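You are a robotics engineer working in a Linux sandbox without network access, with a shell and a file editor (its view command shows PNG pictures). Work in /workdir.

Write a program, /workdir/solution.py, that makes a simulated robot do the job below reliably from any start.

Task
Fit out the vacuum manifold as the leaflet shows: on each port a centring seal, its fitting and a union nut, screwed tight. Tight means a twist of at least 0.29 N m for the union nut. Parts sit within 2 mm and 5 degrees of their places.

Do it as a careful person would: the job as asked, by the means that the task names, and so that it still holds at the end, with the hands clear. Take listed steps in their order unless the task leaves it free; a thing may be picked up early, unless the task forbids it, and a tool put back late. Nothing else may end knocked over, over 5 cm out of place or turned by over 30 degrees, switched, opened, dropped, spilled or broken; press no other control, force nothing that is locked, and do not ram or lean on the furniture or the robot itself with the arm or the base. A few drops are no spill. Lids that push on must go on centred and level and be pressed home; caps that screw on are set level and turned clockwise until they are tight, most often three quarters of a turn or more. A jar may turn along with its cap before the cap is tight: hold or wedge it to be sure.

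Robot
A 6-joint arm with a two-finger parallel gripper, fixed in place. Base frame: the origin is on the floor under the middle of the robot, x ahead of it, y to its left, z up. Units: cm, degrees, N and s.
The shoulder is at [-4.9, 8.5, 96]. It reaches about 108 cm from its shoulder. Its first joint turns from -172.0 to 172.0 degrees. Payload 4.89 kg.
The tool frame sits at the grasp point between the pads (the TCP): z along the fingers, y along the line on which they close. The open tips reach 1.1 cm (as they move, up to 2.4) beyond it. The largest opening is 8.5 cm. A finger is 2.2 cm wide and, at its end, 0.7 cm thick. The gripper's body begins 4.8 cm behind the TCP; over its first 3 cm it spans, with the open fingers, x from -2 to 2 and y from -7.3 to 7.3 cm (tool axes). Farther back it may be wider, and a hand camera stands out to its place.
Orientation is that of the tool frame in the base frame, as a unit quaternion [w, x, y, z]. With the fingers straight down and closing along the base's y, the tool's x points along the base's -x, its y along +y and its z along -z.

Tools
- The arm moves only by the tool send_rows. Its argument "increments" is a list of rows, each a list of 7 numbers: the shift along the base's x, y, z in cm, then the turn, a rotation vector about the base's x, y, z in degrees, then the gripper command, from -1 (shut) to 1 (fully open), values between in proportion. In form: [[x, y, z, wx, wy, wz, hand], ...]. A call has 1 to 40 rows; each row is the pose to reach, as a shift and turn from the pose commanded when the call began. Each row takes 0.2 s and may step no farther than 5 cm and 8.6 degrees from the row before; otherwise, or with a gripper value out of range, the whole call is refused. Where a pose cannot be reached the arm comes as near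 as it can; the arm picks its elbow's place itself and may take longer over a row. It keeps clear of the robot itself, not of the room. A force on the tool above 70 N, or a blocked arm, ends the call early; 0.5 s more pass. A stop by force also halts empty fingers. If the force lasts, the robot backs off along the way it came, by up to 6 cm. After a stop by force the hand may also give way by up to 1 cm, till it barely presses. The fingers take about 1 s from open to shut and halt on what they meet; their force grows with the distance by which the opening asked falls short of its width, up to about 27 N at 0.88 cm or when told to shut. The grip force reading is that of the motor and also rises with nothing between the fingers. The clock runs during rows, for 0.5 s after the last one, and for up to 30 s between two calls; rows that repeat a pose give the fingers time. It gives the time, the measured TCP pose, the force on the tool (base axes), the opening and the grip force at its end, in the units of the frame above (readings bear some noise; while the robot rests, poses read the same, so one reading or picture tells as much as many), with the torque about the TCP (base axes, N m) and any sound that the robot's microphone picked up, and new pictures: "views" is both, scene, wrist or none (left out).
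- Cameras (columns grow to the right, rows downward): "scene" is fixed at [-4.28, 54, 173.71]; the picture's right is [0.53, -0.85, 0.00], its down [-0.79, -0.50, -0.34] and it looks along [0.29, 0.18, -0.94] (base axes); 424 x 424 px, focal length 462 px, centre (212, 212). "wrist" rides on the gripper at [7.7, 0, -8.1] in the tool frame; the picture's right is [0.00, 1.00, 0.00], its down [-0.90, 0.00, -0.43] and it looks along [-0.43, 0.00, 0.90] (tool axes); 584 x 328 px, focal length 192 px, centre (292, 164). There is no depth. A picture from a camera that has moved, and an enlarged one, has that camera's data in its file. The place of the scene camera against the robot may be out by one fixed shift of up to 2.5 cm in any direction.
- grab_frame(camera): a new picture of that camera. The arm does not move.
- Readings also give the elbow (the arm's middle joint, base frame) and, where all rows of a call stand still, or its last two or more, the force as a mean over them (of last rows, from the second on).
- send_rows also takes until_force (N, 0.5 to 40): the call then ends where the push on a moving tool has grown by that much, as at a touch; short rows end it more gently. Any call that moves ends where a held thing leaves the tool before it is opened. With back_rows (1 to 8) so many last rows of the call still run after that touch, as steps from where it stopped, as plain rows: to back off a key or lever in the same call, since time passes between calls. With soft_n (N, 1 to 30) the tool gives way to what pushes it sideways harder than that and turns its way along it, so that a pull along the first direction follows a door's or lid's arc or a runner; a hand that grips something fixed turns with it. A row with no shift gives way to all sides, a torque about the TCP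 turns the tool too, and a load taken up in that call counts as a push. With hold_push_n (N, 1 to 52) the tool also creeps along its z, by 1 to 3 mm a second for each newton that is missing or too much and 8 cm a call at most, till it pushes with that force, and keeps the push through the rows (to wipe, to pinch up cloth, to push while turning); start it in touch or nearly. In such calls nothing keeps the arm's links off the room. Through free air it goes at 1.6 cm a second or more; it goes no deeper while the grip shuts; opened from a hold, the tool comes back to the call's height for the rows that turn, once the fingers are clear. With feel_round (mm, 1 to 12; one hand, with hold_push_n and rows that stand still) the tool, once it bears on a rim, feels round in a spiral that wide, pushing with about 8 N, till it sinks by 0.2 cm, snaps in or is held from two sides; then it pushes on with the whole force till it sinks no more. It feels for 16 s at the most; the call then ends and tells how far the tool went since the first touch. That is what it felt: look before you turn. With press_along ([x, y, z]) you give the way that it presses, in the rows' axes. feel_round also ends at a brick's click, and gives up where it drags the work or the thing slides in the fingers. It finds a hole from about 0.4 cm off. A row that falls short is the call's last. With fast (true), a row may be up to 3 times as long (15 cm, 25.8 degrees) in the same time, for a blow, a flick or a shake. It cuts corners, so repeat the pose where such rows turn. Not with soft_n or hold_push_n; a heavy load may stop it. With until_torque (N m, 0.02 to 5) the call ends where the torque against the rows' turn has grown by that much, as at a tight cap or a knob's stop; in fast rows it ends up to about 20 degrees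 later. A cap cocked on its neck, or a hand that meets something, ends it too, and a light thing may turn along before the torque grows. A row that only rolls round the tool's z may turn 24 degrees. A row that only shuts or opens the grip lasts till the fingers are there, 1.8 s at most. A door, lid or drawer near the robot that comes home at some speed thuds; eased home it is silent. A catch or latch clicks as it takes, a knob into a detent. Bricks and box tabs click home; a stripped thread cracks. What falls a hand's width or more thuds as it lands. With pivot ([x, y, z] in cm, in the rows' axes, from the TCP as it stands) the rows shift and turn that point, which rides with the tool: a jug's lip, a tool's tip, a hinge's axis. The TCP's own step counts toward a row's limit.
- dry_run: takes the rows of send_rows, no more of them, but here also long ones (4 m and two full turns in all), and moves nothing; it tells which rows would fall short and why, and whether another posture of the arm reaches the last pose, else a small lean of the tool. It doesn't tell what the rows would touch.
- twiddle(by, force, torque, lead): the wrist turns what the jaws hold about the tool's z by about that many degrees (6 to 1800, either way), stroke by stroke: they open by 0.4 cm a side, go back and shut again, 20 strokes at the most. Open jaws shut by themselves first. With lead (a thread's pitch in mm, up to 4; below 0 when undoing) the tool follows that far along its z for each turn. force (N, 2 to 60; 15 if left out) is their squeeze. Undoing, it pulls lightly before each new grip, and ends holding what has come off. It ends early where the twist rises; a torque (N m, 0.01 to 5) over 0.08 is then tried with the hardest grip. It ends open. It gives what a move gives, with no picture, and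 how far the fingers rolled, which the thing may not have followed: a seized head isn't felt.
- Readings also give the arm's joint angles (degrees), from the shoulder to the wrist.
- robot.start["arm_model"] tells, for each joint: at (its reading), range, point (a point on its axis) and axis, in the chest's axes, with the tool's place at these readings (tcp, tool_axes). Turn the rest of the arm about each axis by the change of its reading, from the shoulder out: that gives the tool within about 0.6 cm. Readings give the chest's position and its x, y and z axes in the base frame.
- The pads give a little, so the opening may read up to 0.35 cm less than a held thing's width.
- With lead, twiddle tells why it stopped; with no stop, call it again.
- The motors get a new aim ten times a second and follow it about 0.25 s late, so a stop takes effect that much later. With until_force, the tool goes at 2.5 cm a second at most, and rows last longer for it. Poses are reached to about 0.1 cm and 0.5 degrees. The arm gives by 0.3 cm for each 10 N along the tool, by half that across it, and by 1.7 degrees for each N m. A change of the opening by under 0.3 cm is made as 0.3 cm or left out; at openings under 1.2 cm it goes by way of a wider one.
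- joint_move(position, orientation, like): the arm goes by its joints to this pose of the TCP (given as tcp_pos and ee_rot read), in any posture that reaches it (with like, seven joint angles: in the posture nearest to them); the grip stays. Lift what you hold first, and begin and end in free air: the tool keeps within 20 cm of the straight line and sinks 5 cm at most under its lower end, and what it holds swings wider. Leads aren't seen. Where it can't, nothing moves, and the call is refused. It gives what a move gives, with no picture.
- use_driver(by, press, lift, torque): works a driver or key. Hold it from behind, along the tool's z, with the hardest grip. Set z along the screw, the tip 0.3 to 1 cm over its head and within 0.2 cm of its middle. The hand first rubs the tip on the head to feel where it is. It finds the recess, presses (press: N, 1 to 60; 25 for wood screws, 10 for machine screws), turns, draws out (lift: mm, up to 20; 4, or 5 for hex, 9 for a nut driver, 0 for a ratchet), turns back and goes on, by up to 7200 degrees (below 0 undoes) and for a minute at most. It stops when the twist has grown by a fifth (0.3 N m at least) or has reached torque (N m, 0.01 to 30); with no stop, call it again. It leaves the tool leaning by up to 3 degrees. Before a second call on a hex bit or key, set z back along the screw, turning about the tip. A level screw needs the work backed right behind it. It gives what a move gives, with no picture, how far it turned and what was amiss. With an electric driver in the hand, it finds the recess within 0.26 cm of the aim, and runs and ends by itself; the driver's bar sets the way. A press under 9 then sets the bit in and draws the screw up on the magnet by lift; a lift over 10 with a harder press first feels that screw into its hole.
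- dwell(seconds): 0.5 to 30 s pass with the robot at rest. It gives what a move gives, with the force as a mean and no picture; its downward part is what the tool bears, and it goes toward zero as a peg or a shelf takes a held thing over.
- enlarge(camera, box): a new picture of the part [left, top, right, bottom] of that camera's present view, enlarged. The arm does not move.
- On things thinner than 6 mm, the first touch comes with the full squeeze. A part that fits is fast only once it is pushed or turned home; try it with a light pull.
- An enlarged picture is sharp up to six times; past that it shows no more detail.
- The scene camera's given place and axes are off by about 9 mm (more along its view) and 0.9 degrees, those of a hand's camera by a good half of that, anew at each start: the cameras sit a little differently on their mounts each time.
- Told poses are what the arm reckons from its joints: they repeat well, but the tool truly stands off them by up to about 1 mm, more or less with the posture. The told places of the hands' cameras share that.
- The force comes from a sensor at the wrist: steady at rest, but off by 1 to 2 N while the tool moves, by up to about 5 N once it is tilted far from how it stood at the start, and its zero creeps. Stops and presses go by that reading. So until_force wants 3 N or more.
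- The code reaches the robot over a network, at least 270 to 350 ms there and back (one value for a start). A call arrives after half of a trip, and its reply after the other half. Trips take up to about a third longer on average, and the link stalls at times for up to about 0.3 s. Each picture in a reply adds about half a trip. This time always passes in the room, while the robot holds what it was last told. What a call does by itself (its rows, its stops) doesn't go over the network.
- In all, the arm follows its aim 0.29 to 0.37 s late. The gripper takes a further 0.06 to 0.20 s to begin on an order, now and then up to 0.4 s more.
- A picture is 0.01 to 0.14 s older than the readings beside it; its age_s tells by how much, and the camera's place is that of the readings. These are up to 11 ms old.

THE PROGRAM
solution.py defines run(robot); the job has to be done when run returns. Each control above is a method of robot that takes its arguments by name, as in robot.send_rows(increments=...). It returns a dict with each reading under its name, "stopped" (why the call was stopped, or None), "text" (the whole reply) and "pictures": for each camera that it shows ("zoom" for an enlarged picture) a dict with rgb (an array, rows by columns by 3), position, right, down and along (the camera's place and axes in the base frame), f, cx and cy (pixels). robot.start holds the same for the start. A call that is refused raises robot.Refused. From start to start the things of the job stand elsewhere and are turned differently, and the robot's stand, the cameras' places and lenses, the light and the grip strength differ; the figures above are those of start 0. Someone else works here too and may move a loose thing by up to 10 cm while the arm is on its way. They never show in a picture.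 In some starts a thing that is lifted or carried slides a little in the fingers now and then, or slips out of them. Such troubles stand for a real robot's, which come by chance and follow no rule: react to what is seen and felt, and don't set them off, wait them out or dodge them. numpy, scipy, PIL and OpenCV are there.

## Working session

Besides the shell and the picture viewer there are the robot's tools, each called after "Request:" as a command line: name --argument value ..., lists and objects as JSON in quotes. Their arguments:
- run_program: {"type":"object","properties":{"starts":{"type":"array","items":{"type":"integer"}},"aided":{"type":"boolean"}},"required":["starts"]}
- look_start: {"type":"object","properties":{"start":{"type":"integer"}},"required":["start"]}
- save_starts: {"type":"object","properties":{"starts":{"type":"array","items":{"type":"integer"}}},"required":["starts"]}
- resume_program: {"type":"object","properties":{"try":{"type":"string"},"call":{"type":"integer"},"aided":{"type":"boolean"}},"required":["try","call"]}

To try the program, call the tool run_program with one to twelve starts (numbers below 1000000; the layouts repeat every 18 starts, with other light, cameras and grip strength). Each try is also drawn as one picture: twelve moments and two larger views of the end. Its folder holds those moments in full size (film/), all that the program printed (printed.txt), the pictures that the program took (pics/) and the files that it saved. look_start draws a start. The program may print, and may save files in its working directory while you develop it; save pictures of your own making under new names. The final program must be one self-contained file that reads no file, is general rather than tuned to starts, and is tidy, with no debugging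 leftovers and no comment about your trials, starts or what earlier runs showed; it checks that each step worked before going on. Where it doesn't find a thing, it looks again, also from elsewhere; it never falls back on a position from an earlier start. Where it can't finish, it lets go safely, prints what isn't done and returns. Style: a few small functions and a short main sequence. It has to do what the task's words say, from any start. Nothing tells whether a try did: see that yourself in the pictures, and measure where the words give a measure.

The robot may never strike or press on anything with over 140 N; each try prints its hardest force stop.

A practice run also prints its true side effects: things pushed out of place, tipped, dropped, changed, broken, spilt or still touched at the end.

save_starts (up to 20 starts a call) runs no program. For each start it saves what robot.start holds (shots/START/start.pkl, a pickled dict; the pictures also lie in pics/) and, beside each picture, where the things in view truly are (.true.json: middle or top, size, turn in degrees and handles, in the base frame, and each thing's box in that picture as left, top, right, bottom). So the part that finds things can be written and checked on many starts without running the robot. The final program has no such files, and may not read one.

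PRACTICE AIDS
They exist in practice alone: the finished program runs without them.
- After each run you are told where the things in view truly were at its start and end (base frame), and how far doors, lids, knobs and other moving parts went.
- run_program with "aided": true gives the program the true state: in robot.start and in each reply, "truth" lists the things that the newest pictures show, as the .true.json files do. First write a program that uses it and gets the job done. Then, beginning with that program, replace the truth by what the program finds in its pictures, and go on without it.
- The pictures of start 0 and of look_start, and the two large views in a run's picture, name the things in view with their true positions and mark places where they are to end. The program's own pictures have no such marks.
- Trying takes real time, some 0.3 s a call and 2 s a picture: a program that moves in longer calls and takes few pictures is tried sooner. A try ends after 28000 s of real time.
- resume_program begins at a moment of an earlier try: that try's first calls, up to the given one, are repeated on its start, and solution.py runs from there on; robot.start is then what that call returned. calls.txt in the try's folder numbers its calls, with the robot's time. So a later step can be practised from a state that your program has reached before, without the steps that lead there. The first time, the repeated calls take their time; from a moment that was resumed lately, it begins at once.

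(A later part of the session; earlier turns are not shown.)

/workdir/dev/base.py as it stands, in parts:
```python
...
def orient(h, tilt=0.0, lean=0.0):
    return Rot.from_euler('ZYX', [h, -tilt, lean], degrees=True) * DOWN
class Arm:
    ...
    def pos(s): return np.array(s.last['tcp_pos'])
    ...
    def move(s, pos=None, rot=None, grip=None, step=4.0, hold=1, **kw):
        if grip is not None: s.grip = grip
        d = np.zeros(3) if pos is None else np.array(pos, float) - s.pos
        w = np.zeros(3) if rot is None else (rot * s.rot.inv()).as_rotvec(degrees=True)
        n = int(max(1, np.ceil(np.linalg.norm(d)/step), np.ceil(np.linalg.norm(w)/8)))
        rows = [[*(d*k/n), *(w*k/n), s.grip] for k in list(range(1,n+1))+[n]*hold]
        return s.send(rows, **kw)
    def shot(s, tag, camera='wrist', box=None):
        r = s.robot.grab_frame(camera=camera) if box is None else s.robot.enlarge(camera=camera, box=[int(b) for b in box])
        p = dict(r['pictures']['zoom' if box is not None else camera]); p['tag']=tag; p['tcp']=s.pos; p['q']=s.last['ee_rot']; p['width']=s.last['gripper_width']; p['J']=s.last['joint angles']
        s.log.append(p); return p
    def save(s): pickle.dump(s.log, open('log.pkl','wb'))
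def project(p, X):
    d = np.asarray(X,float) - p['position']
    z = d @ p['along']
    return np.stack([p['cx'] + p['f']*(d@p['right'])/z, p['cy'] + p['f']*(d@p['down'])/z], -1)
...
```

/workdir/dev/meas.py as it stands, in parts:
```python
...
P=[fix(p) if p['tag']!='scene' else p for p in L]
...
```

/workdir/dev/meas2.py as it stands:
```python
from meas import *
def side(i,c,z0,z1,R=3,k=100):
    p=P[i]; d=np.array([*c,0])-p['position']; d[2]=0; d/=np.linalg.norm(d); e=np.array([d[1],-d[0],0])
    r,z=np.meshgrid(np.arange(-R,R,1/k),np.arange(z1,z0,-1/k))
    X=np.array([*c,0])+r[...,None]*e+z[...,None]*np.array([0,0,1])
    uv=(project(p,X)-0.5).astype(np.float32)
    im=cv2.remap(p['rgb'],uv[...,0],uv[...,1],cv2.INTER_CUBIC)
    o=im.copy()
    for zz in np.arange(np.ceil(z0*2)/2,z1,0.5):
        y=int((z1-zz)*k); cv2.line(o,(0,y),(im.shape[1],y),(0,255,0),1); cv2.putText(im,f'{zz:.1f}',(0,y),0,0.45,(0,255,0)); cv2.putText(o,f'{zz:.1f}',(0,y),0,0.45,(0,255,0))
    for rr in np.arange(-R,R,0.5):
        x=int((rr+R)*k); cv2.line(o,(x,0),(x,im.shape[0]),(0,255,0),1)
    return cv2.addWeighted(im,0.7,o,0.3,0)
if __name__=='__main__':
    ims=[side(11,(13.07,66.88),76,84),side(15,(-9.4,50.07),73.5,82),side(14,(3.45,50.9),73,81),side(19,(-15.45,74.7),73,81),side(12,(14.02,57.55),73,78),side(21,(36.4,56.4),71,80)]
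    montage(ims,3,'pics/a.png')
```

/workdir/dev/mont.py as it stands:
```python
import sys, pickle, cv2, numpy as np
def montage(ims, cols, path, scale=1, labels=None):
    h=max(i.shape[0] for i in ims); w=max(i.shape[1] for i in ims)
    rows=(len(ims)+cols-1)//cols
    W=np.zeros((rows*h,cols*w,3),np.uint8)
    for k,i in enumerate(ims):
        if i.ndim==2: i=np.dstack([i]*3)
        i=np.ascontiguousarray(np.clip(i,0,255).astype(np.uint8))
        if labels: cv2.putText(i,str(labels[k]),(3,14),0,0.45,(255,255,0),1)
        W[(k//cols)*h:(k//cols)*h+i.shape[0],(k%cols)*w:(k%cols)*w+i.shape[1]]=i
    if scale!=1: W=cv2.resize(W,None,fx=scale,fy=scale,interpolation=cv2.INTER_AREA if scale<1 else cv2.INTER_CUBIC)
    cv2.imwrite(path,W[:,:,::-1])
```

View /workdir/pics/a.png

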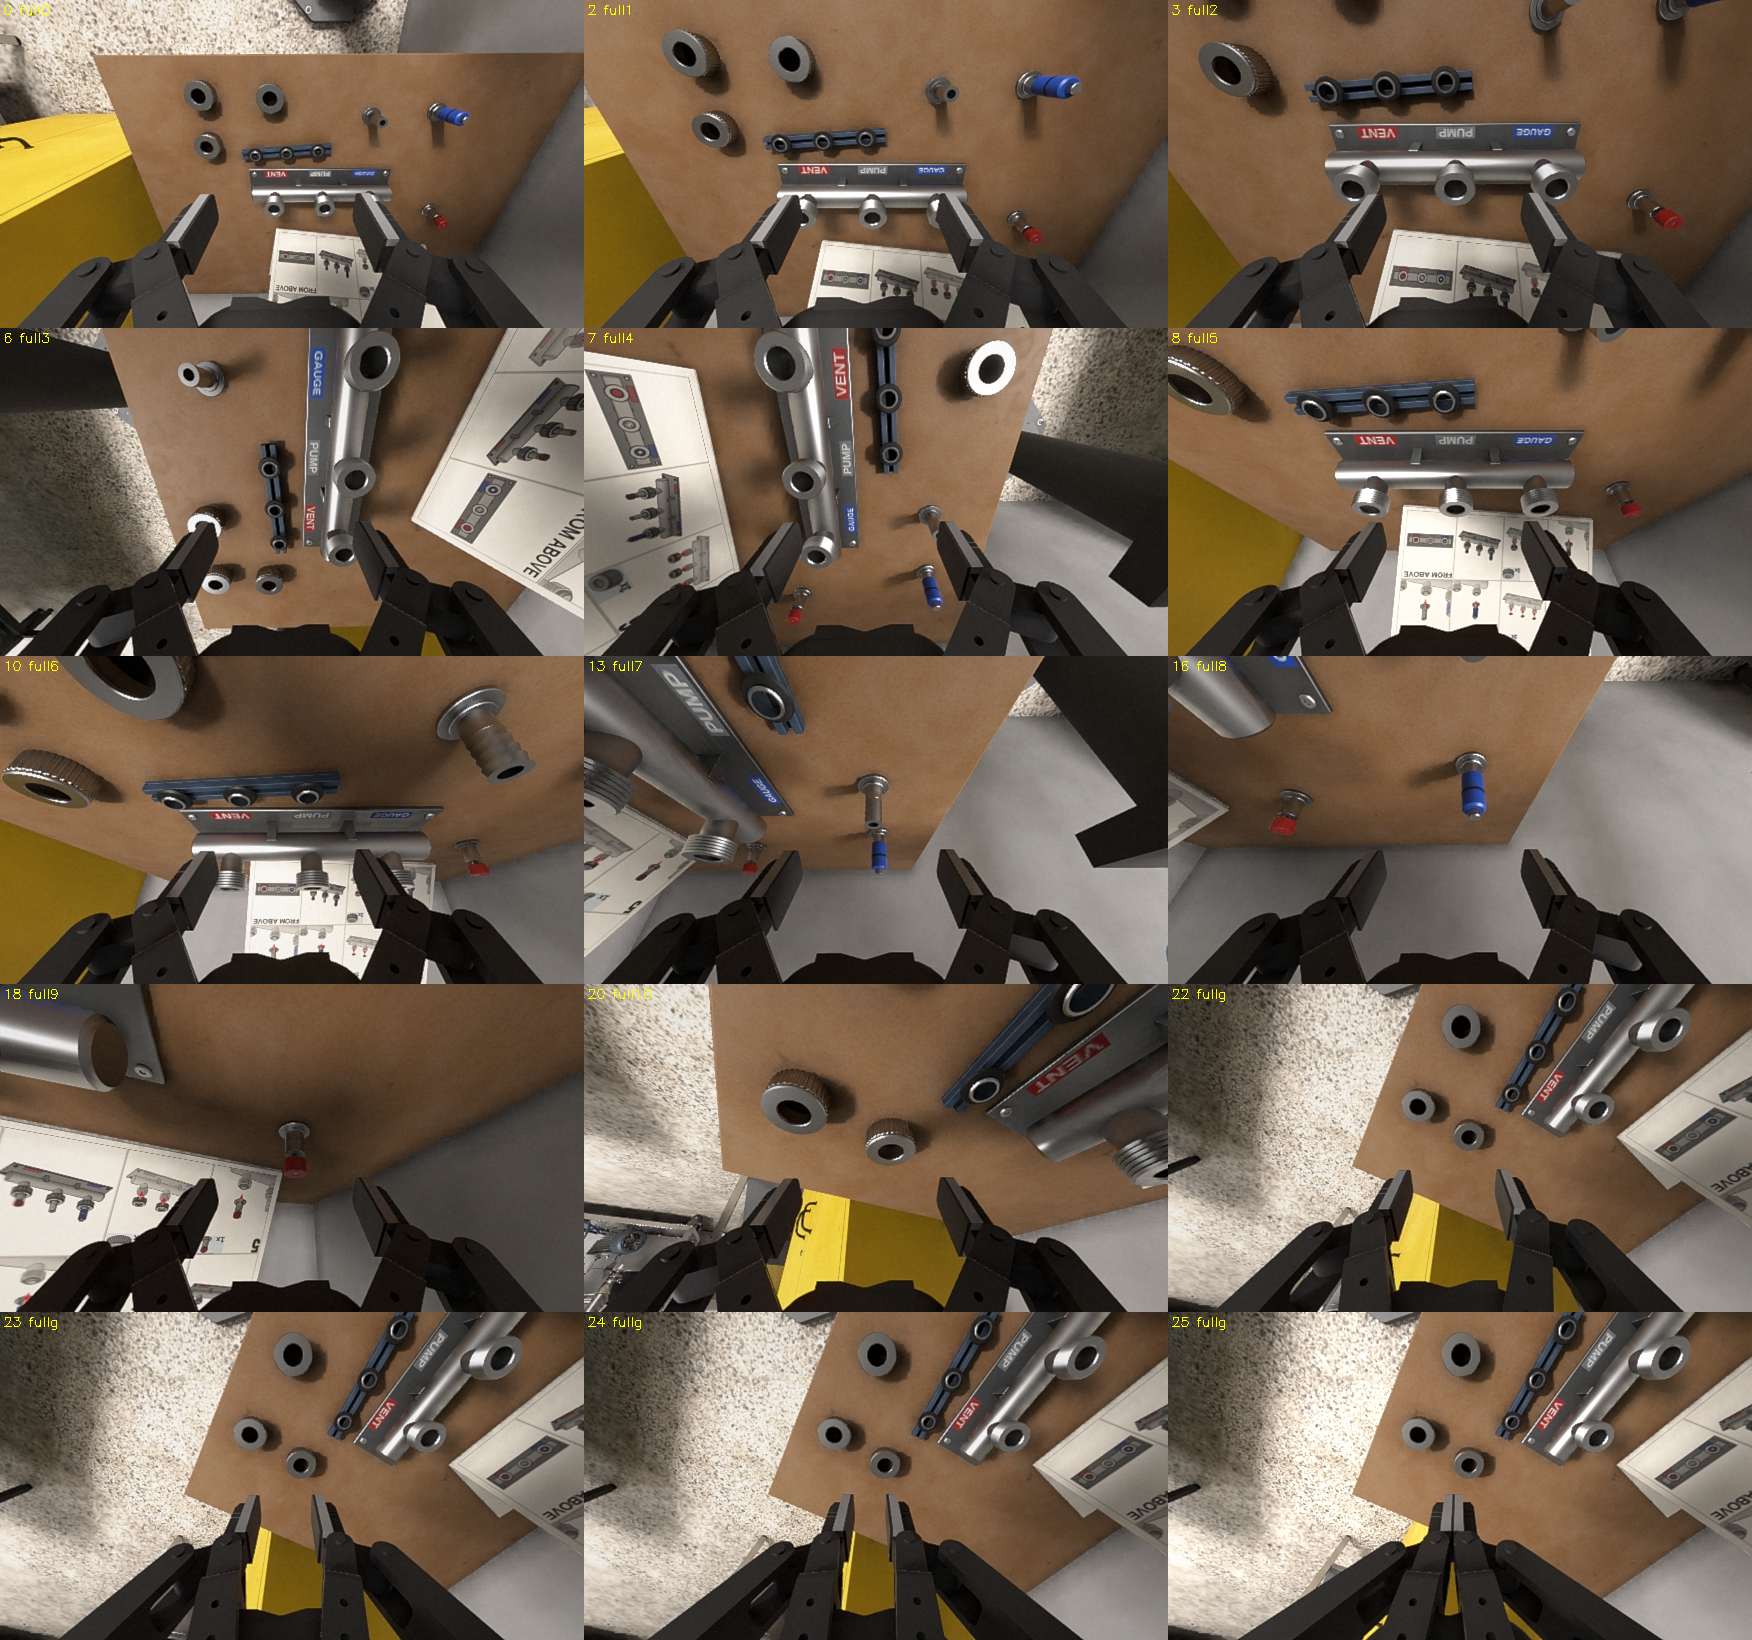

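```bash
cd /workdir; python3 dev/meas2.py
```

```text
(no output)
```

View /workdir/pics/a.png

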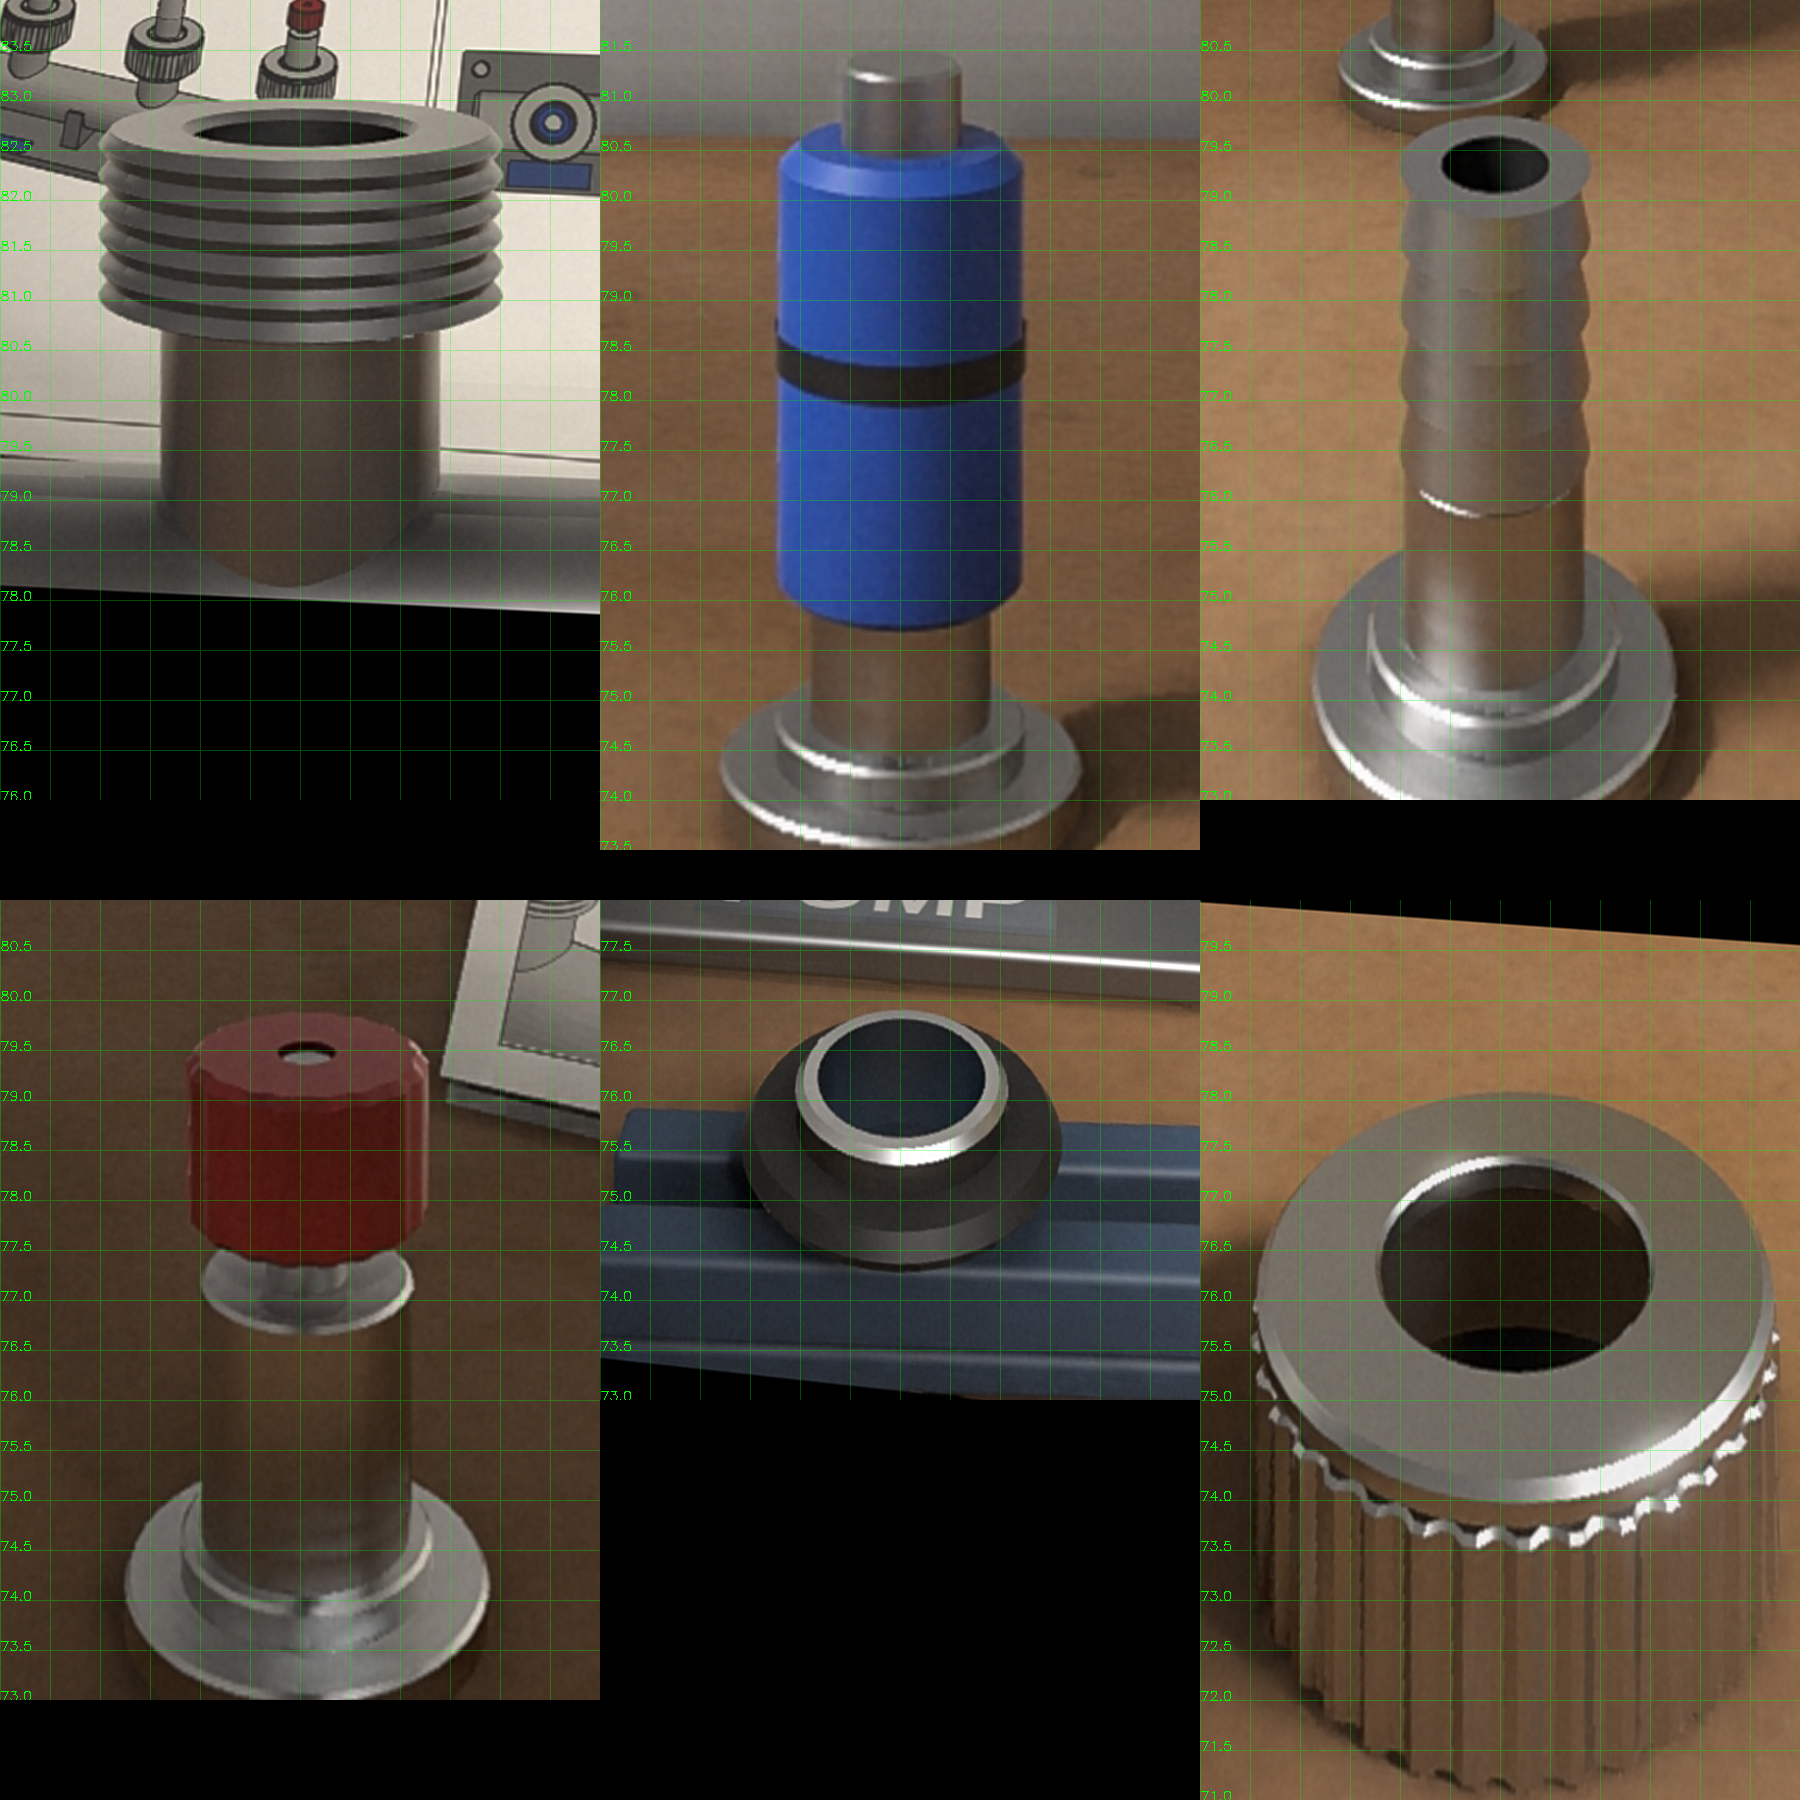

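```bash
cd /workdir; cat > dev/exp2.py <<'E'
def run(robot):
    a = Arm(robot)
    a.move([-2,58,100], orient(90))
    # tip reach at several openings
    for g in (1,0.5,0.22,-0.25,-0.45):
        a.move([-5,60,78], orient(90), grip=g, hold=4)
        r=a.move([-5,60,74], step=0.2, until_force=3)
        print('tips',g,r['gripper_width'],r['tcp_pos'],r['wrist_force'])
        a.move([-5,60,78])
    a.move([-5,60,90], grip=0.22)
    for dx in (0,1,-1,2,-2,2.5,-2.5):
        a.move([-9.35,50.1-dx,86], orient(90)); a.move([-9.35,50.1-dx,78.5])
        r=a.move([-9.35,50.1-dx,75.0], step=0.15, until_force=3)
        print('palm',dx,r['gripper_width'],r['tcp_pos'],r['wrist_force'])
        if dx==0: a.shot('full')
        a.move([-9.35,50.1-dx,86])
    r=robot.grab_frame(camera='wrist'); print(r.keys(), r['text'])
    a.move([10,55,105],orient(90),grip=1)
    a.move([10,60,115],orient(90,90))
    p=a.shot('scene','scene'); u,v=project(p,[10,50,115]); a.shot('hand','scene',[u-90,v-90,u+90,v+90])
    a.move([10,60,115],orient(90,90)*Rot.from_euler('z',90,degrees=True))
    p=a.shot('scene','scene'); a.shot('hand','scene',[u-90,v-90,u+90,v+90])
    a.save()
E
cat dev/base.py dev/exp2.py > solution.py
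```

```text
(no output)
```

Request:
run_program --starts '[12]' --aided true

```text
start 12: the program ran to its end; ended at 123 s after 54 calls; force stops 0; side effects: none; picture: runs/005_start12/film.png
truly, at the start (base frame, cm): centring seal middle [14.0, 57.6, 75.7], turned 4.0 degrees; blue gauge head middle [-9.3, 50.1, 77.7], turned -109.0 degrees; centring seal middle [20.5, 58.1, 75.7], turned 4.0 degrees; hose nozzle middle [3.5, 50.9, 76.7], turned -50.0 degrees; centring seal middle [27.0, 58.6, 75.7], turned 4.0 degrees; red vent valve middle [-15.4, 74.7, 76.8], turned -161.0 degrees; union nut middle [36.0, 46.7, 75.2], turned 53.0 degrees; union nut middle [23.3, 47.2, 75.2], turned -171.0 degrees; union nut middle [36.4, 56.4, 75.2], turned 1.0 degrees; seal rest middle [20.5, 58.1, 74.6], turned 4.0 degrees
truly, at the end (base frame, cm): centring seal middle [14.0, 57.6, 75.7], turned 4.0 degrees; blue gauge head middle [-9.3, 50.1, 77.7], turned -109.0 degrees; centring seal middle [20.5, 58.1, 75.7], turned 4.0 degrees; hose nozzle middle [3.5, 50.9, 76.7], turned -50.0 degrees; centring seal middle [27.0, 58.6, 75.7], turned 4.0 degrees; red vent valve middle [-15.4, 74.7, 76.8], turned -161.0 degrees; union nut middle [36.0, 46.7, 75.2], turned 53.0 degrees; union nut middle [23.3, 47.2, 75.2], turned -171.0 degrees; union nut middle [36.4, 56.4, 75.2], turned 1.0 degrees; seal rest middle [20.5, 58.1, 74.6], turned 4.0 degrees
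nged by as much as was asked; the commanded pose now lies on the row's line, as far along as the tool got
tips 1 8.53 [-4.98, 59.96, 75.03] [0.5, 0.3, 1.3]
STOP stopped in row 14: the force on the tool changed by as much as was asked; the commanded pose now lies on the row's line, as far along as the tool got
tips 0.5 6.44 [-5.04, 59.99, 75.74] [0.0, 0.5, 0.9]
STOP stopped in row 13: the force on the tool changed by as much as was asked; the commanded pose now lies on the row's line, as far along as the tool got
tips 0.22 5.24 [-4.94, 60.06, 75.99] [0.5, -0.1, 0.8]
STOP stopped in row 11: the force on the tool changed by as much as was asked; the commanded pose now lies on the row's line, as far along as the tool got
tips -0.25 3.23 [-4.96, 60.01, 76.29] [0.3, -0.3, 0.9]
STOP stopped in row 11: the force on the tool changed by as much as was asked; the commanded pose now lies on the row's line, as far along as the tool got
tips -0.45 2.32 [-4.99, 59.99, 76.32] [0.2, 0.5, 1.4]
STOP stopped in row 16: the force on the tool changed by as much as was asked; the commanded pose now lies on the row's line, as far along as the tool got
palm 0 5.24 [-9.36, 50.13, 76.53] [0.7, -1.0, 0.4]
STOP stopped in row 16: the force on the tool changed by as much as was asked; the commanded pose now lies on the row's line, as far along as the tool got
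palm 1 5.24 [-9.4, 49.12, 76.53] [0.7, 0.1, 1.2]
STOP stopped in row 16: the force on the tool changed by as much as was asked; the commanded pose now lies on the row's line, as far along as the tool got
palm -1 5.24 [-9.4, 51.1, 76.53] [0.9, 0.0, 0.4]
STOP stopped in row 20: the force on the tool changed by as much as was asked; the commanded pose now lies on the row's line, as far along as the tool got
palm 2 5.24 [-9.38, 48.07, 76.02] [0.2, 0.3, 0.6]
STOP stopped in row 20: the force on the tool changed by as much as was asked; the commanded pose now lies on the row's line, as far along as the tool got
palm -2 5.24 [-9.35, 52.1, 75.99] [0.2, -0.1, -0.4]
STOP stopped in row 19: the force on the tool changed by as much as was asked; the commanded pose now lies on the row's line, as far along as the tool got
palm 2.5 5.24 [-9.41, 47.63, 76.0] [0.4, -0.2, 1.0]
STOP stopped in row 20: the force on the tool changed by as much as was asked; the commanded pose now lies on the row's line, as far along as the tool got
palm -2.5 5.24 [-9.34, 52.63, 75.99] [0.5, -0.2, 0.5]
dict_keys(['stopped', 'text', 'taken', 'truth', 'pictures']) taken
```

```bash
cd /workdir; python3 -c "
import sys; sys.path.insert(0,'dev')
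from mont import *
L=pickle.load(open('runs/005_start12/log.pkl','rb'))
montage([p['rgb'] for p in L],3,'pics/a.png')
for p in L: print(p['tag'],p['f'],p['position'],p['tcp'])
"
```

```text
full 191.7 [-9.22 42.54 84.62] [-9.36 50.13 76.53]
scene 509.9 [ 11.34  40.46 176.78] [  9.92  59.98 115.01]
hand 1201.0 [ 11.34  40.46 176.78] [  9.92  59.98 115.01]
scene 509.9 [ 11.34  40.46 176.78] [ 10.02  60.06 115.01]
hand 1201.0 [ 11.34  40.46 176.78] [ 10.02  60.06 115.01]
```

View /workdir/pics/a.png

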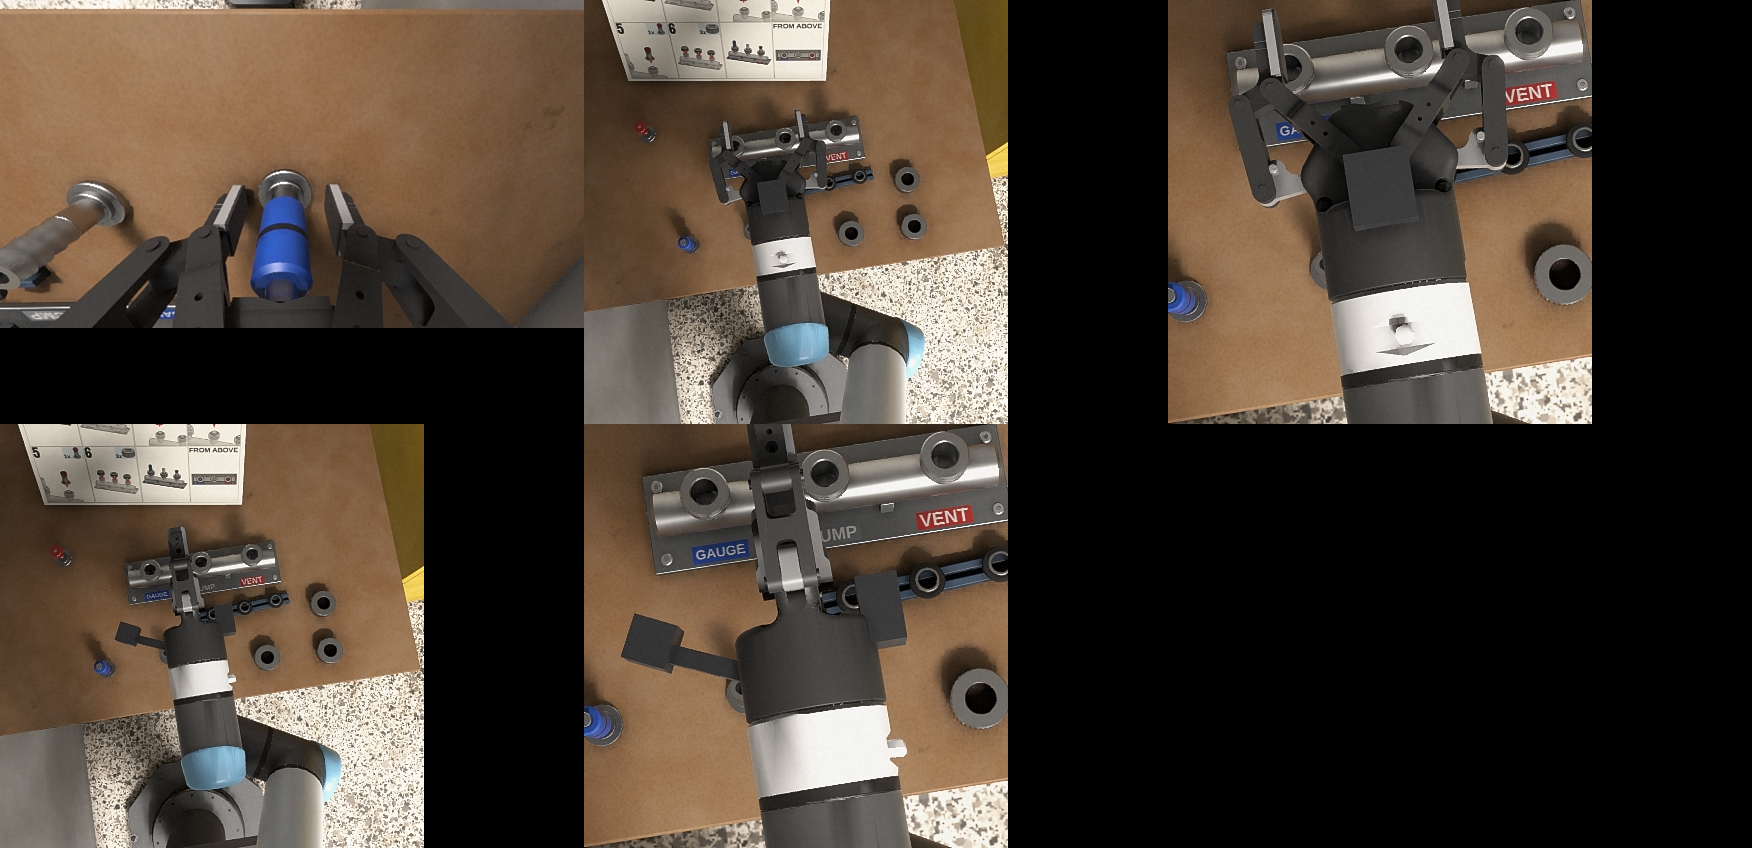

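```bash
cd /workdir; cat > dev/meas3.py <<'E'
from meas import *
def top(i,c,R=3,k=100):
    x,y=np.meshgrid(np.arange(-R,R,1/k),np.arange(R,-R,-1/k))
    X=np.stack([c[0]+x,c[1]+y,c[2]+0*x],-1)
    uv=(project(P[i],X)-0.5).astype(np.float32)
    im=cv2.remap(P[i]['rgb'],uv[...,0],uv[...,1],cv2.INTER_CUBIC)
    return im
def circ(i,c,r0,w=0.06):
    c=np.array(c,float); g=cv2.GaussianBlur(P[i]['rgb'].astype(np.float32),(0,0),0.8)
    t=np.linspace(0,2*np.pi,90,endpoint=False); n=np.c_[np.cos(t),np.sin(t),0*t]
    for it in range(4):
        rr=r0+np.linspace(-w,w,41)
        uv=(project(P[i],c+n[:,None]*rr[None,:,None])-0.5).astype(np.float32)
        s=cv2.remap(g,uv[...,0],uv[...,1],cv2.INTER_CUBIC)
        d=np.linalg.norm(s[:,6:]-s[:,:-6],axis=2); e=rr[3:-3][d.argmax(1)]
        f=least_squares(lambda x:n[:,:2]@x[:2]+x[2]-e,[0,0,r0],loss='cauchy',f_scale=0.008)
        c[:2]+=f.x[:2]; r0=f.x[2]
    return c.round(3),round(r0,3),round(np.median(np.abs(f.fun)),4)
if __name__=='__main__':
    ims=[top(4,(13.07,66.88,82.69)),top(5,(14.02,57.55,76.2)),top(21,(36.3,56.4,76.4))]
    montage(ims,3,'pics/a.png')
    for r in (1.1,1.2,1.9): print('port',[circ(i,(13.07,66.88,82.69),r) for i in (4,9)])
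    for r in (0.85,0.95,1.05): print('seal',[circ(i,(14.02,57.55,76.2),r) for i in (5,12)])
    print('oring',circ(5,(14.02,57.55,75.65),1.6,0.1))
    for r in (1.35,1.42,2.45,2.55): print('nut',circ(21,(36.28,56.45,76.4),r,0.1))
    for s in range(18):
        d=pickle.load(open(f'shots/{s}/start.pkl','rb')); p=d['pictures']['scene']
E
python3 dev/meas3.py
```

```text
port [(array([13.065, 66.886, 82.69 ]), np.float64(1.103), np.float64(0.0087)), (array([13.059, 66.858, 82.69 ]), np.float64(1.076), np.float64(0.0088))]
port [(array([13.065, 66.986, 82.69 ]), np.float64(1.197), np.float64(0.003)), (array([13.063, 67.038, 82.69 ]), np.float64(1.194), np.float64(0.0062))]
port [(array([13.063, 66.991, 82.69 ]), np.float64(1.909), np.float64(0.0054)), (array([13.065, 67.028, 82.69 ]), np.float64(1.903), np.float64(0.0072))]
seal [(array([14.044, 57.587, 76.2  ]), np.float64(0.842), np.float64(0.0026)), (array([14.022, 57.627, 76.2  ]), np.float64(0.841), np.float64(0.0025))]
seal [(array([14.043, 57.587, 76.2  ]), np.float64(0.982), np.float64(0.0034)), (array([13.98 , 57.559, 76.2  ]), np.float64(0.907), np.float64(0.0144))]
seal [(array([14.037, 57.582, 76.2  ]), np.float64(1.063), np.float64(0.0025)), (array([14.036, 57.519, 76.2  ]), np.float64(1.064), np.float64(0.0057))]
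oring (array([14.045, 57.579, 75.65 ]), np.float64(1.597), np.float64(0.0063))
nut (array([36.486, 56.284, 76.4  ]), np.float64(1.336), np.float64(0.0056))
nut (array([36.448, 56.284, 76.4  ]), np.float64(1.367), np.float64(0.0104))
nut (array([36.451, 56.287, 76.4  ]), np.float64(2.534), np.float64(0.0165))
nut (array([36.439, 56.249, 76.4  ]), np.float64(2.544), np.float64(0.0086))
```

View /workdir/pics/a.png

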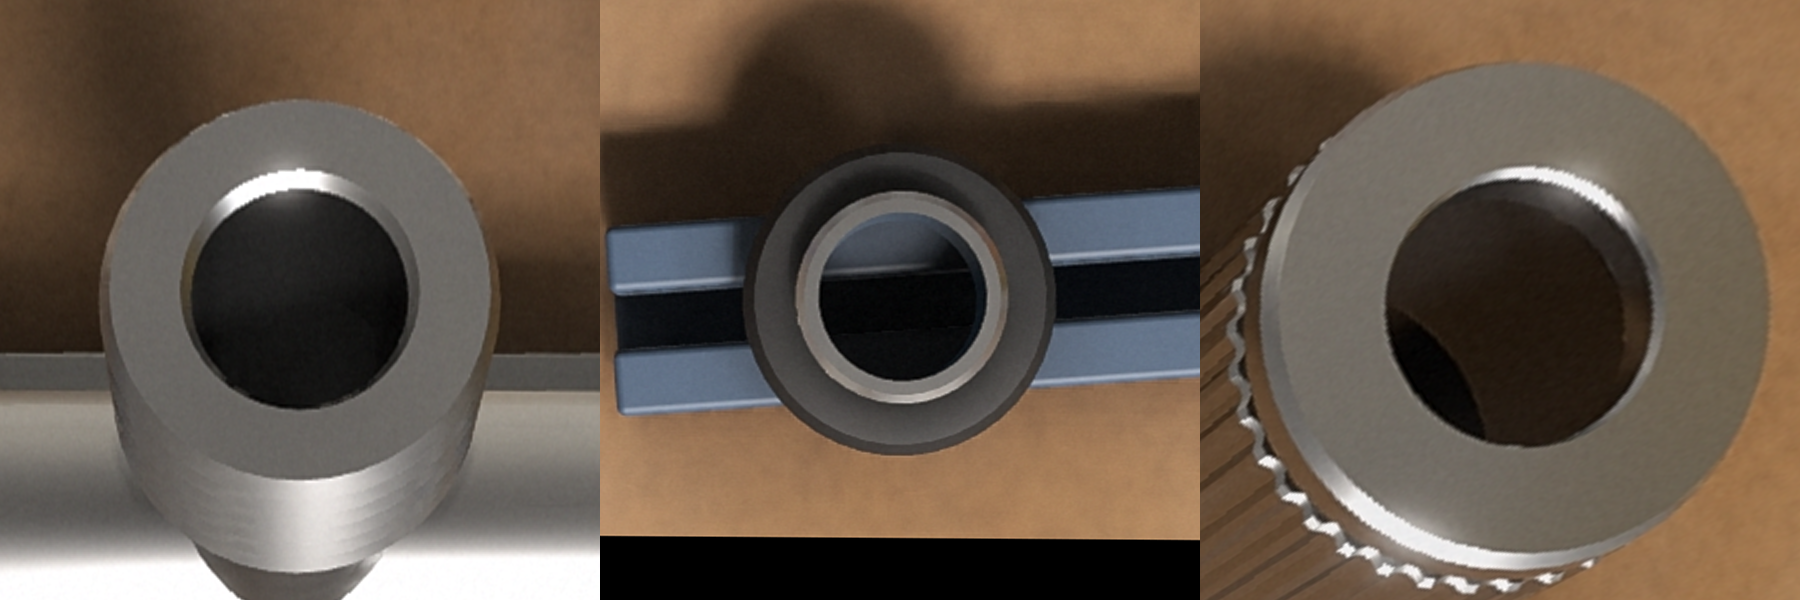

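```bash
cd /workdir; cat > dev/fit0.py <<'E'
from meas import *
import itertools
def grads(p):
    g=cv2.GaussianBlur(np.sqrt(p['rgb'].astype(np.float32)),(0,0),0.8)
    return cv2.Sobel(g,cv2.CV_32F,1,0)/8,cv2.Sobel(g,cv2.CV_32F,0,1)/8
def fit(p,c,rings,dims=2,step=0.12):
    gx,gy=grads(p); t=np.linspace(0,2*np.pi,48,endpoint=False)
    pts=np.vstack([np.c_[r*np.cos(t),r*np.sin(t),z+0*t] for z,r in rings]); tan=np.vstack([np.c_[-np.sin(t),np.cos(t),0*t] for _ in rings])
    c=np.array(c,float)
    los=c-p['position']; los/=np.linalg.norm(los)
    for it in range(5):
        G=np.array(list(itertools.product(range(-3,4),repeat=dims)))*step
        C=c+G@np.array([[1,0,0],[0,1,0],2*los])[:dims]
        uv=(project(p,C[:,None]+pts)-0.5).astype(np.float32)
        T=project(p,c+pts+0.01*tan)-project(p,c+pts); T/=np.linalg.norm(T,axis=1,keepdims=True)
        a=cv2.remap(gx,uv[...,0],uv[...,1],cv2.INTER_LINEAR); b=cv2.remap(gy,uv[...,0],uv[...,1],cv2.INTER_LINEAR)
        n=np.linalg.norm(a*T[:,1:]-b*T[:,:1],axis=2); tt=np.linalg.norm(a*T[:,:1]+b*T[:,1:],axis=2)
        s=((n-tt)/(n+tt+1)).mean(1); c=C[s.argmax()]; step/=2.5
    return c.round(3),s.max().round(2)
PORT=[(0,1.2),(-0.15,1.1),(0,1.9)]
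if __name__=='__main__':
    for i in (0,2,3,4,6,7,8,9):
        print(i,[fit(P[i],(13.06+dx,66.96,82.72),PORT) for dx in (-10,0,10)])
E
python3 dev/fit0.py
```

```text
0 [(array([ 3.216, 67.133, 82.72 ]), np.float64(0.02)), (array([13.094, 66.843, 82.72 ]), np.float64(0.45)), (array([23.025, 66.821, 82.72 ]), np.float64(0.43))]
2 [(array([ 3.1  , 67.077, 82.72 ]), np.float64(0.13)), (array([13.078, 67.042, 82.72 ]), np.float64(0.49)), (array([22.985, 67.061, 82.72 ]), np.float64(0.16))]
3 [(array([ 3.024, 67.008, 82.72 ]), np.float64(0.43)), (array([13.024, 66.976, 82.72 ]), np.float64(0.5)), (array([23.03 , 66.997, 82.72 ]), np.float64(0.43))]
4 [(array([ 2.466, 66.366, 82.72 ]), np.float64(0.0)), (array([13.063, 66.975, 82.72 ]), np.float64(0.52)), (array([22.466, 66.366, 82.72 ]), np.float64(0.0))]
6 [(array([ 3.124, 66.944, 82.72 ]), np.float64(0.49)), (array([13.068, 66.931, 82.72 ]), np.float64(0.48)), (array([23.086, 66.92 , 82.72 ]), np.float64(0.41))]
7 [(array([ 2.996, 67.024, 82.72 ]), np.float64(0.42)), (array([13.044, 66.996, 82.72 ]), np.float64(0.49)), (array([22.976, 66.975, 82.72 ]), np.float64(0.5))]
8 [(array([ 3.055, 67.068, 82.72 ]), np.float64(0.58)), (array([13.065, 67.102, 82.72 ]), np.float64(0.58)), (array([23.065, 67.042, 82.72 ]), np.float64(0.43))]
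9 [(array([ 2.466, 66.366, 82.72 ]), np.float64(0.0)), (array([13.063, 66.996, 82.72 ]), np.float64(0.49)), (array([22.466, 66.366, 82.72 ]), np.float64(0.0))]
```

```bash
cd /workdir; cat > dev/exp3.py <<'E'
PORTS=[np.array([3.05+10*k,66.97,82.8]) for k in range(3)]
def rep(a,tag): 
    r=a.last; print(tag,'pos',r['tcp_pos'],'F',r['wrist_force'],'M',r['moment'],'w',r['gripper_width'],r['grip_force'],r.get('sound',''))
def tr(a,name,near):
    r=a.robot.grab_frame(camera='wrist')
    T=[t for t in r['truth'] if name in t['name']]
    if T:
        t=min(T,key=lambda t:np.linalg.norm(np.array(t['centre'][:2])-near[:2])); print('   truth',t['name'],t['centre'],t['yaw'],t['tilt'],t['foot_top_z'])
    p=dict(r['pictures']['wrist']); p['tag']='full'; a.log.append(p)
def go(a,pos,rot=None,**k):
    a.move(pos,rot,**k); a.move(pos,rot)
def pick(a,name,xy,z,g,rot):
    a.move([*a.pos[:2],96]); a.move([*xy,96],rot,grip=g); go(a,[*xy,z+3],rot); a.move([*xy,z],rot,step=1); a.move(grip=-1,hold=2); rep(a,'grip')
    a.move([*xy,96]); tr(a,name,a.pos)
def run(robot):
    a = Arm(robot); R=orient(90)
    for k,xy in enumerate([(14.04,57.58),(20.52,58.08),(27.0,58.58)]):
        pick(a,'seal',xy,77.8-0.1*k,0.1,R)
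        P=PORTS[k]
        a.move([*P[:2],96]); go(a,[*P[:2],86.2],R); tr(a,'seal',P)
        a.move([*P[:2],84.5],step=0.1,until_force=4); rep(a,'down'); tr(a,'seal',P)
        a.move(grip=0.1,hold=2); a.move([*P[:2],90]); tr(a,'seal',P)
    for k,(n,xy) in enumerate([('gauge',(-9.35,50.1)),('nozzle',(3.5,50.9)),('valve',(-15.4,74.7))]):
        pick(a,n,xy,78.5,0.1,R)
        P=PORTS[k]
        a.move([*P[:2],96]); go(a,[*P[:2],89],R); tr(a,n,P)
        a.move([*P[:2],87],step=0.1,until_force=4); rep(a,'down'); tr(a,n,P)
        a.move(grip=0.1,hold=2); a.move([*P[:2],96]); tr(a,n,P)
    a.save()
E
cat dev/base.py dev/exp3.py > solution.py
```

```text
(no output)
```

Request:
run_program --starts '[12]' --aided true

```text
start 12: the program ran to its end; ended at 180 s after 102 calls; force stops 0; side effects: none; picture: runs/006_start12/film.png
truly, at the start (base frame, cm): centring seal middle [14.0, 57.6, 75.7], turned 4.0 degrees; blue gauge head middle [-9.3, 50.1, 77.7], turned -109.0 degrees; centring seal middle [20.5, 58.1, 75.7], turned 4.0 degrees; hose nozzle middle [3.5, 50.9, 76.7], turned -50.0 degrees; centring seal middle [27.0, 58.6, 75.7], turned 4.0 degrees; red vent valve middle [-15.4, 74.7, 76.8], turned -161.0 degrees; union nut middle [36.0, 46.7, 75.2], turned 53.0 degrees; union nut middle [23.3, 47.2, 75.2], turned -171.0 degrees; union nut middle [36.4, 56.4, 75.2], turned 1.0 degrees; seal rest middle [20.5, 58.1, 74.6], turned 4.0 degrees
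truly, at the end (base frame, cm): blue gauge head middle [3.0, 67.0, 86.9], turned -109.0 degrees; hose nozzle middle [13.0, 67.0, 85.9], turned -50.0 degrees; red vent valve middle [23.0, 66.9, 86.0], turned -158.0 degrees; union nut middle [23.3, 47.2, 75.2], turned -171.0 degrees; union nut middle [36.4, 56.4, 75.2], turned 1.0 degrees; seal rest middle [20.5, 58.1, 74.6], turned 4.0 degrees; leaflet middle [4.3, 93.1, 87.3], turned -9.0 degrees
 [13.02, 67.0, 85.08] F [0.0, 0.6, 1.0] M [-0.05, -0.04, 0.02] w 3.21 36.9 
   truth centring seal [13.0, 66.9, 83.1] 4.0 0 [82.5, 83.7]
   truth centring seal [13.0, 66.9, 83.0] 5.0 0 [82.5, 83.6]
grip pos [27.04, 58.56, 77.58] F [0.4, -0.3, 0.8] M [0.04, 0.03, 0.02] w 3.16 36.9 
   truth centring seal [27.0, 58.5, 94.1] 4.0 0 [93.6, 94.7]
   truth centring seal [23.0, 67.0, 84.4] 4.0 0 [83.8, 84.9]
STOP stopped in row 15: the force on the tool changed by as much as was asked; the commanded pose now lies on the row's line, as far along as the tool got
down pos [23.03, 66.97, 85.08] F [0.4, 0.0, 1.2] M [0.02, 0.05, 0.01] w 3.16 36.8 
   truth centring seal [23.0, 67.0, 83.3] 4.0 0 [82.7, 83.8]
   truth centring seal [23.0, 67.0, 83.0] 5.0 0 [82.5, 83.6]
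grip pos [-9.34, 50.09, 78.51] F [-0.2, -0.6, 1.0] M [0.11, -0.05, 0.0] w 2.44 37.2 
   truth blue gauge head [-9.4, 50.1, 95.2] -109.0 0 [91.5, 98.9]
   truth blue gauge head [3.0, 67.0, 88.2] -109.0 0 [84.5, 91.9]
STOP stopped in row 17: the force on the tool changed by as much as was asked; the commanded pose now lies on the row's line, as far along as the tool got
down pos [3.07, 66.96, 87.69] F [-0.3, 0.0, 0.9] M [0.0, -0.04, 0.01] w 2.44 37.0 
   truth blue gauge head [3.0, 67.0, 86.9] -109.0 0 [83.2, 90.6]
   truth blue gauge head [3.0, 67.0, 86.9] -109.0 0 [83.2, 90.6]
grip pos [3.57, 50.88, 78.45] F [-0.3, -0.6, 0.8] M [0.06, -0.05, 0.01] w 1.81 36.6 
   truth hose nozzle [3.5, 50.9, 94.3] -50.0 0 [91.5, 97.0]
   truth hose nozzle [13.0, 66.9, 87.3] -50.0 0 [84.6, 90.0]
STOP stopped in row 18: the force on the tool changed by as much as was asked; the commanded pose now lies on the row's line, as far along as the tool got
down pos [13.04, 67.01, 87.63] F [0.6, 0.1, 0.6] M [-0.03, 0.09, 0.01] w 1.81 36.4 
   truth hose nozzle [13.0, 67.0, 85.9] -50.0 0 [83.2, 88.6]
   truth hose nozzle [13.0, 67.0, 85.9] -50.0 0 [83.2, 88.6]
grip pos [-15.4, 74.64, 78.52] F [1.1, 0.1, 0.6] M [-0.01, 0.13, 0.01] w 2.16 36.2 
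   truth red vent valve [-15.5, 74.8, 94.3] -158.0 0 [91.5, 97.1]
   truth red vent valve [22.9, 67.0, 87.2] -158.0 0 [84.4, 90.1]
STOP stopped in row 17: the force on the tool changed by as much as was asked; the commanded pose now lies on the row's line, as far along as the tool got
down pos [23.02, 66.93, 87.75] F [-0.1, 0.1, 0.3] M [0.03, -0.03, 0.01] w 2.16 37.1 
   truth red vent valve [23.0, 67.0, 86.0] -158.0 0 [83.2, 88.8]
   truth red vent valve [23.0, 66.9, 86.0] -158.0 0 [83.2, 88.8]
```

```bash
cd /workdir; head -22 runs/006_start12/printed.txt | grep -v STOP; python3 -c "
import sys; sys.path.insert(0,'dev')
from mont import *
L=pickle.load(open('runs/006_start12/log.pkl','rb'))
montage([p['rgb'][120:328,170:414] for p in L],6,'pics/a.png',scale=1.25)
"
```

```text
grip pos [14.05, 57.53, 77.85] F [0.4, 0.7, 0.7] M [-0.1, 0.05, 0.02] w 3.21 36.6 
   truth centring seal [14.0, 57.7, 93.9] 4.0 0 [93.4, 94.5]
   truth centring seal [3.0, 67.1, 84.1] 4.0 0 [83.5, 84.6]
down pos [3.06, 66.95, 85.25] F [0.4, -0.1, 0.6] M [-0.01, 0.06, 0.01] w 3.21 36.6 
   truth centring seal [3.0, 67.1, 83.2] 4.0 0 [82.6, 83.7]
   truth centring seal [3.0, 67.0, 83.0] 4.0 0 [82.5, 83.6]
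grip pos [20.47, 58.14, 77.74] F [0.0, 0.0, 0.6] M [-0.01, -0.01, 0.01] w 3.21 36.6 
   truth centring seal [20.5, 58.0, 94.0] 4.0 0 [93.5, 94.6]
   truth centring seal [13.0, 66.9, 84.2] 4.0 0 [83.7, 84.8]
down pos [13.02, 67.0, 85.08] F [0.0, 0.6, 1.0] M [-0.05, -0.04, 0.02] w 3.21 36.9 
   truth centring seal [13.0, 66.9, 83.1] 4.0 0 [82.5, 83.7]
   truth centring seal [13.0, 66.9, 83.0] 5.0 0 [82.5, 83.6]
grip pos [27.04, 58.56, 77.58] F [0.4, -0.3, 0.8] M [0.04, 0.03, 0.02] w 3.16 36.9 
   truth centring seal [27.0, 58.5, 94.1] 4.0 0 [93.6, 94.7]
   truth centring seal [23.0, 67.0, 84.4] 4.0 0 [83.8, 84.9]
down pos [23.03, 66.97, 85.08] F [0.4, 0.0, 1.2] M [0.02, 0.05, 0.01] w 3.16 36.8 
   truth centring seal [23.0, 67.0, 83.3] 4.0 0 [82.7, 83.8]
   truth centring seal [23.0, 67.0, 83.0] 5.0 0 [82.5, 83.6]
grip pos [-9.34, 50.09, 78.51] F [-0.2, -0.6, 1.0] M [0.11, -0.05, 0.0] w 2.44 37.2 
```

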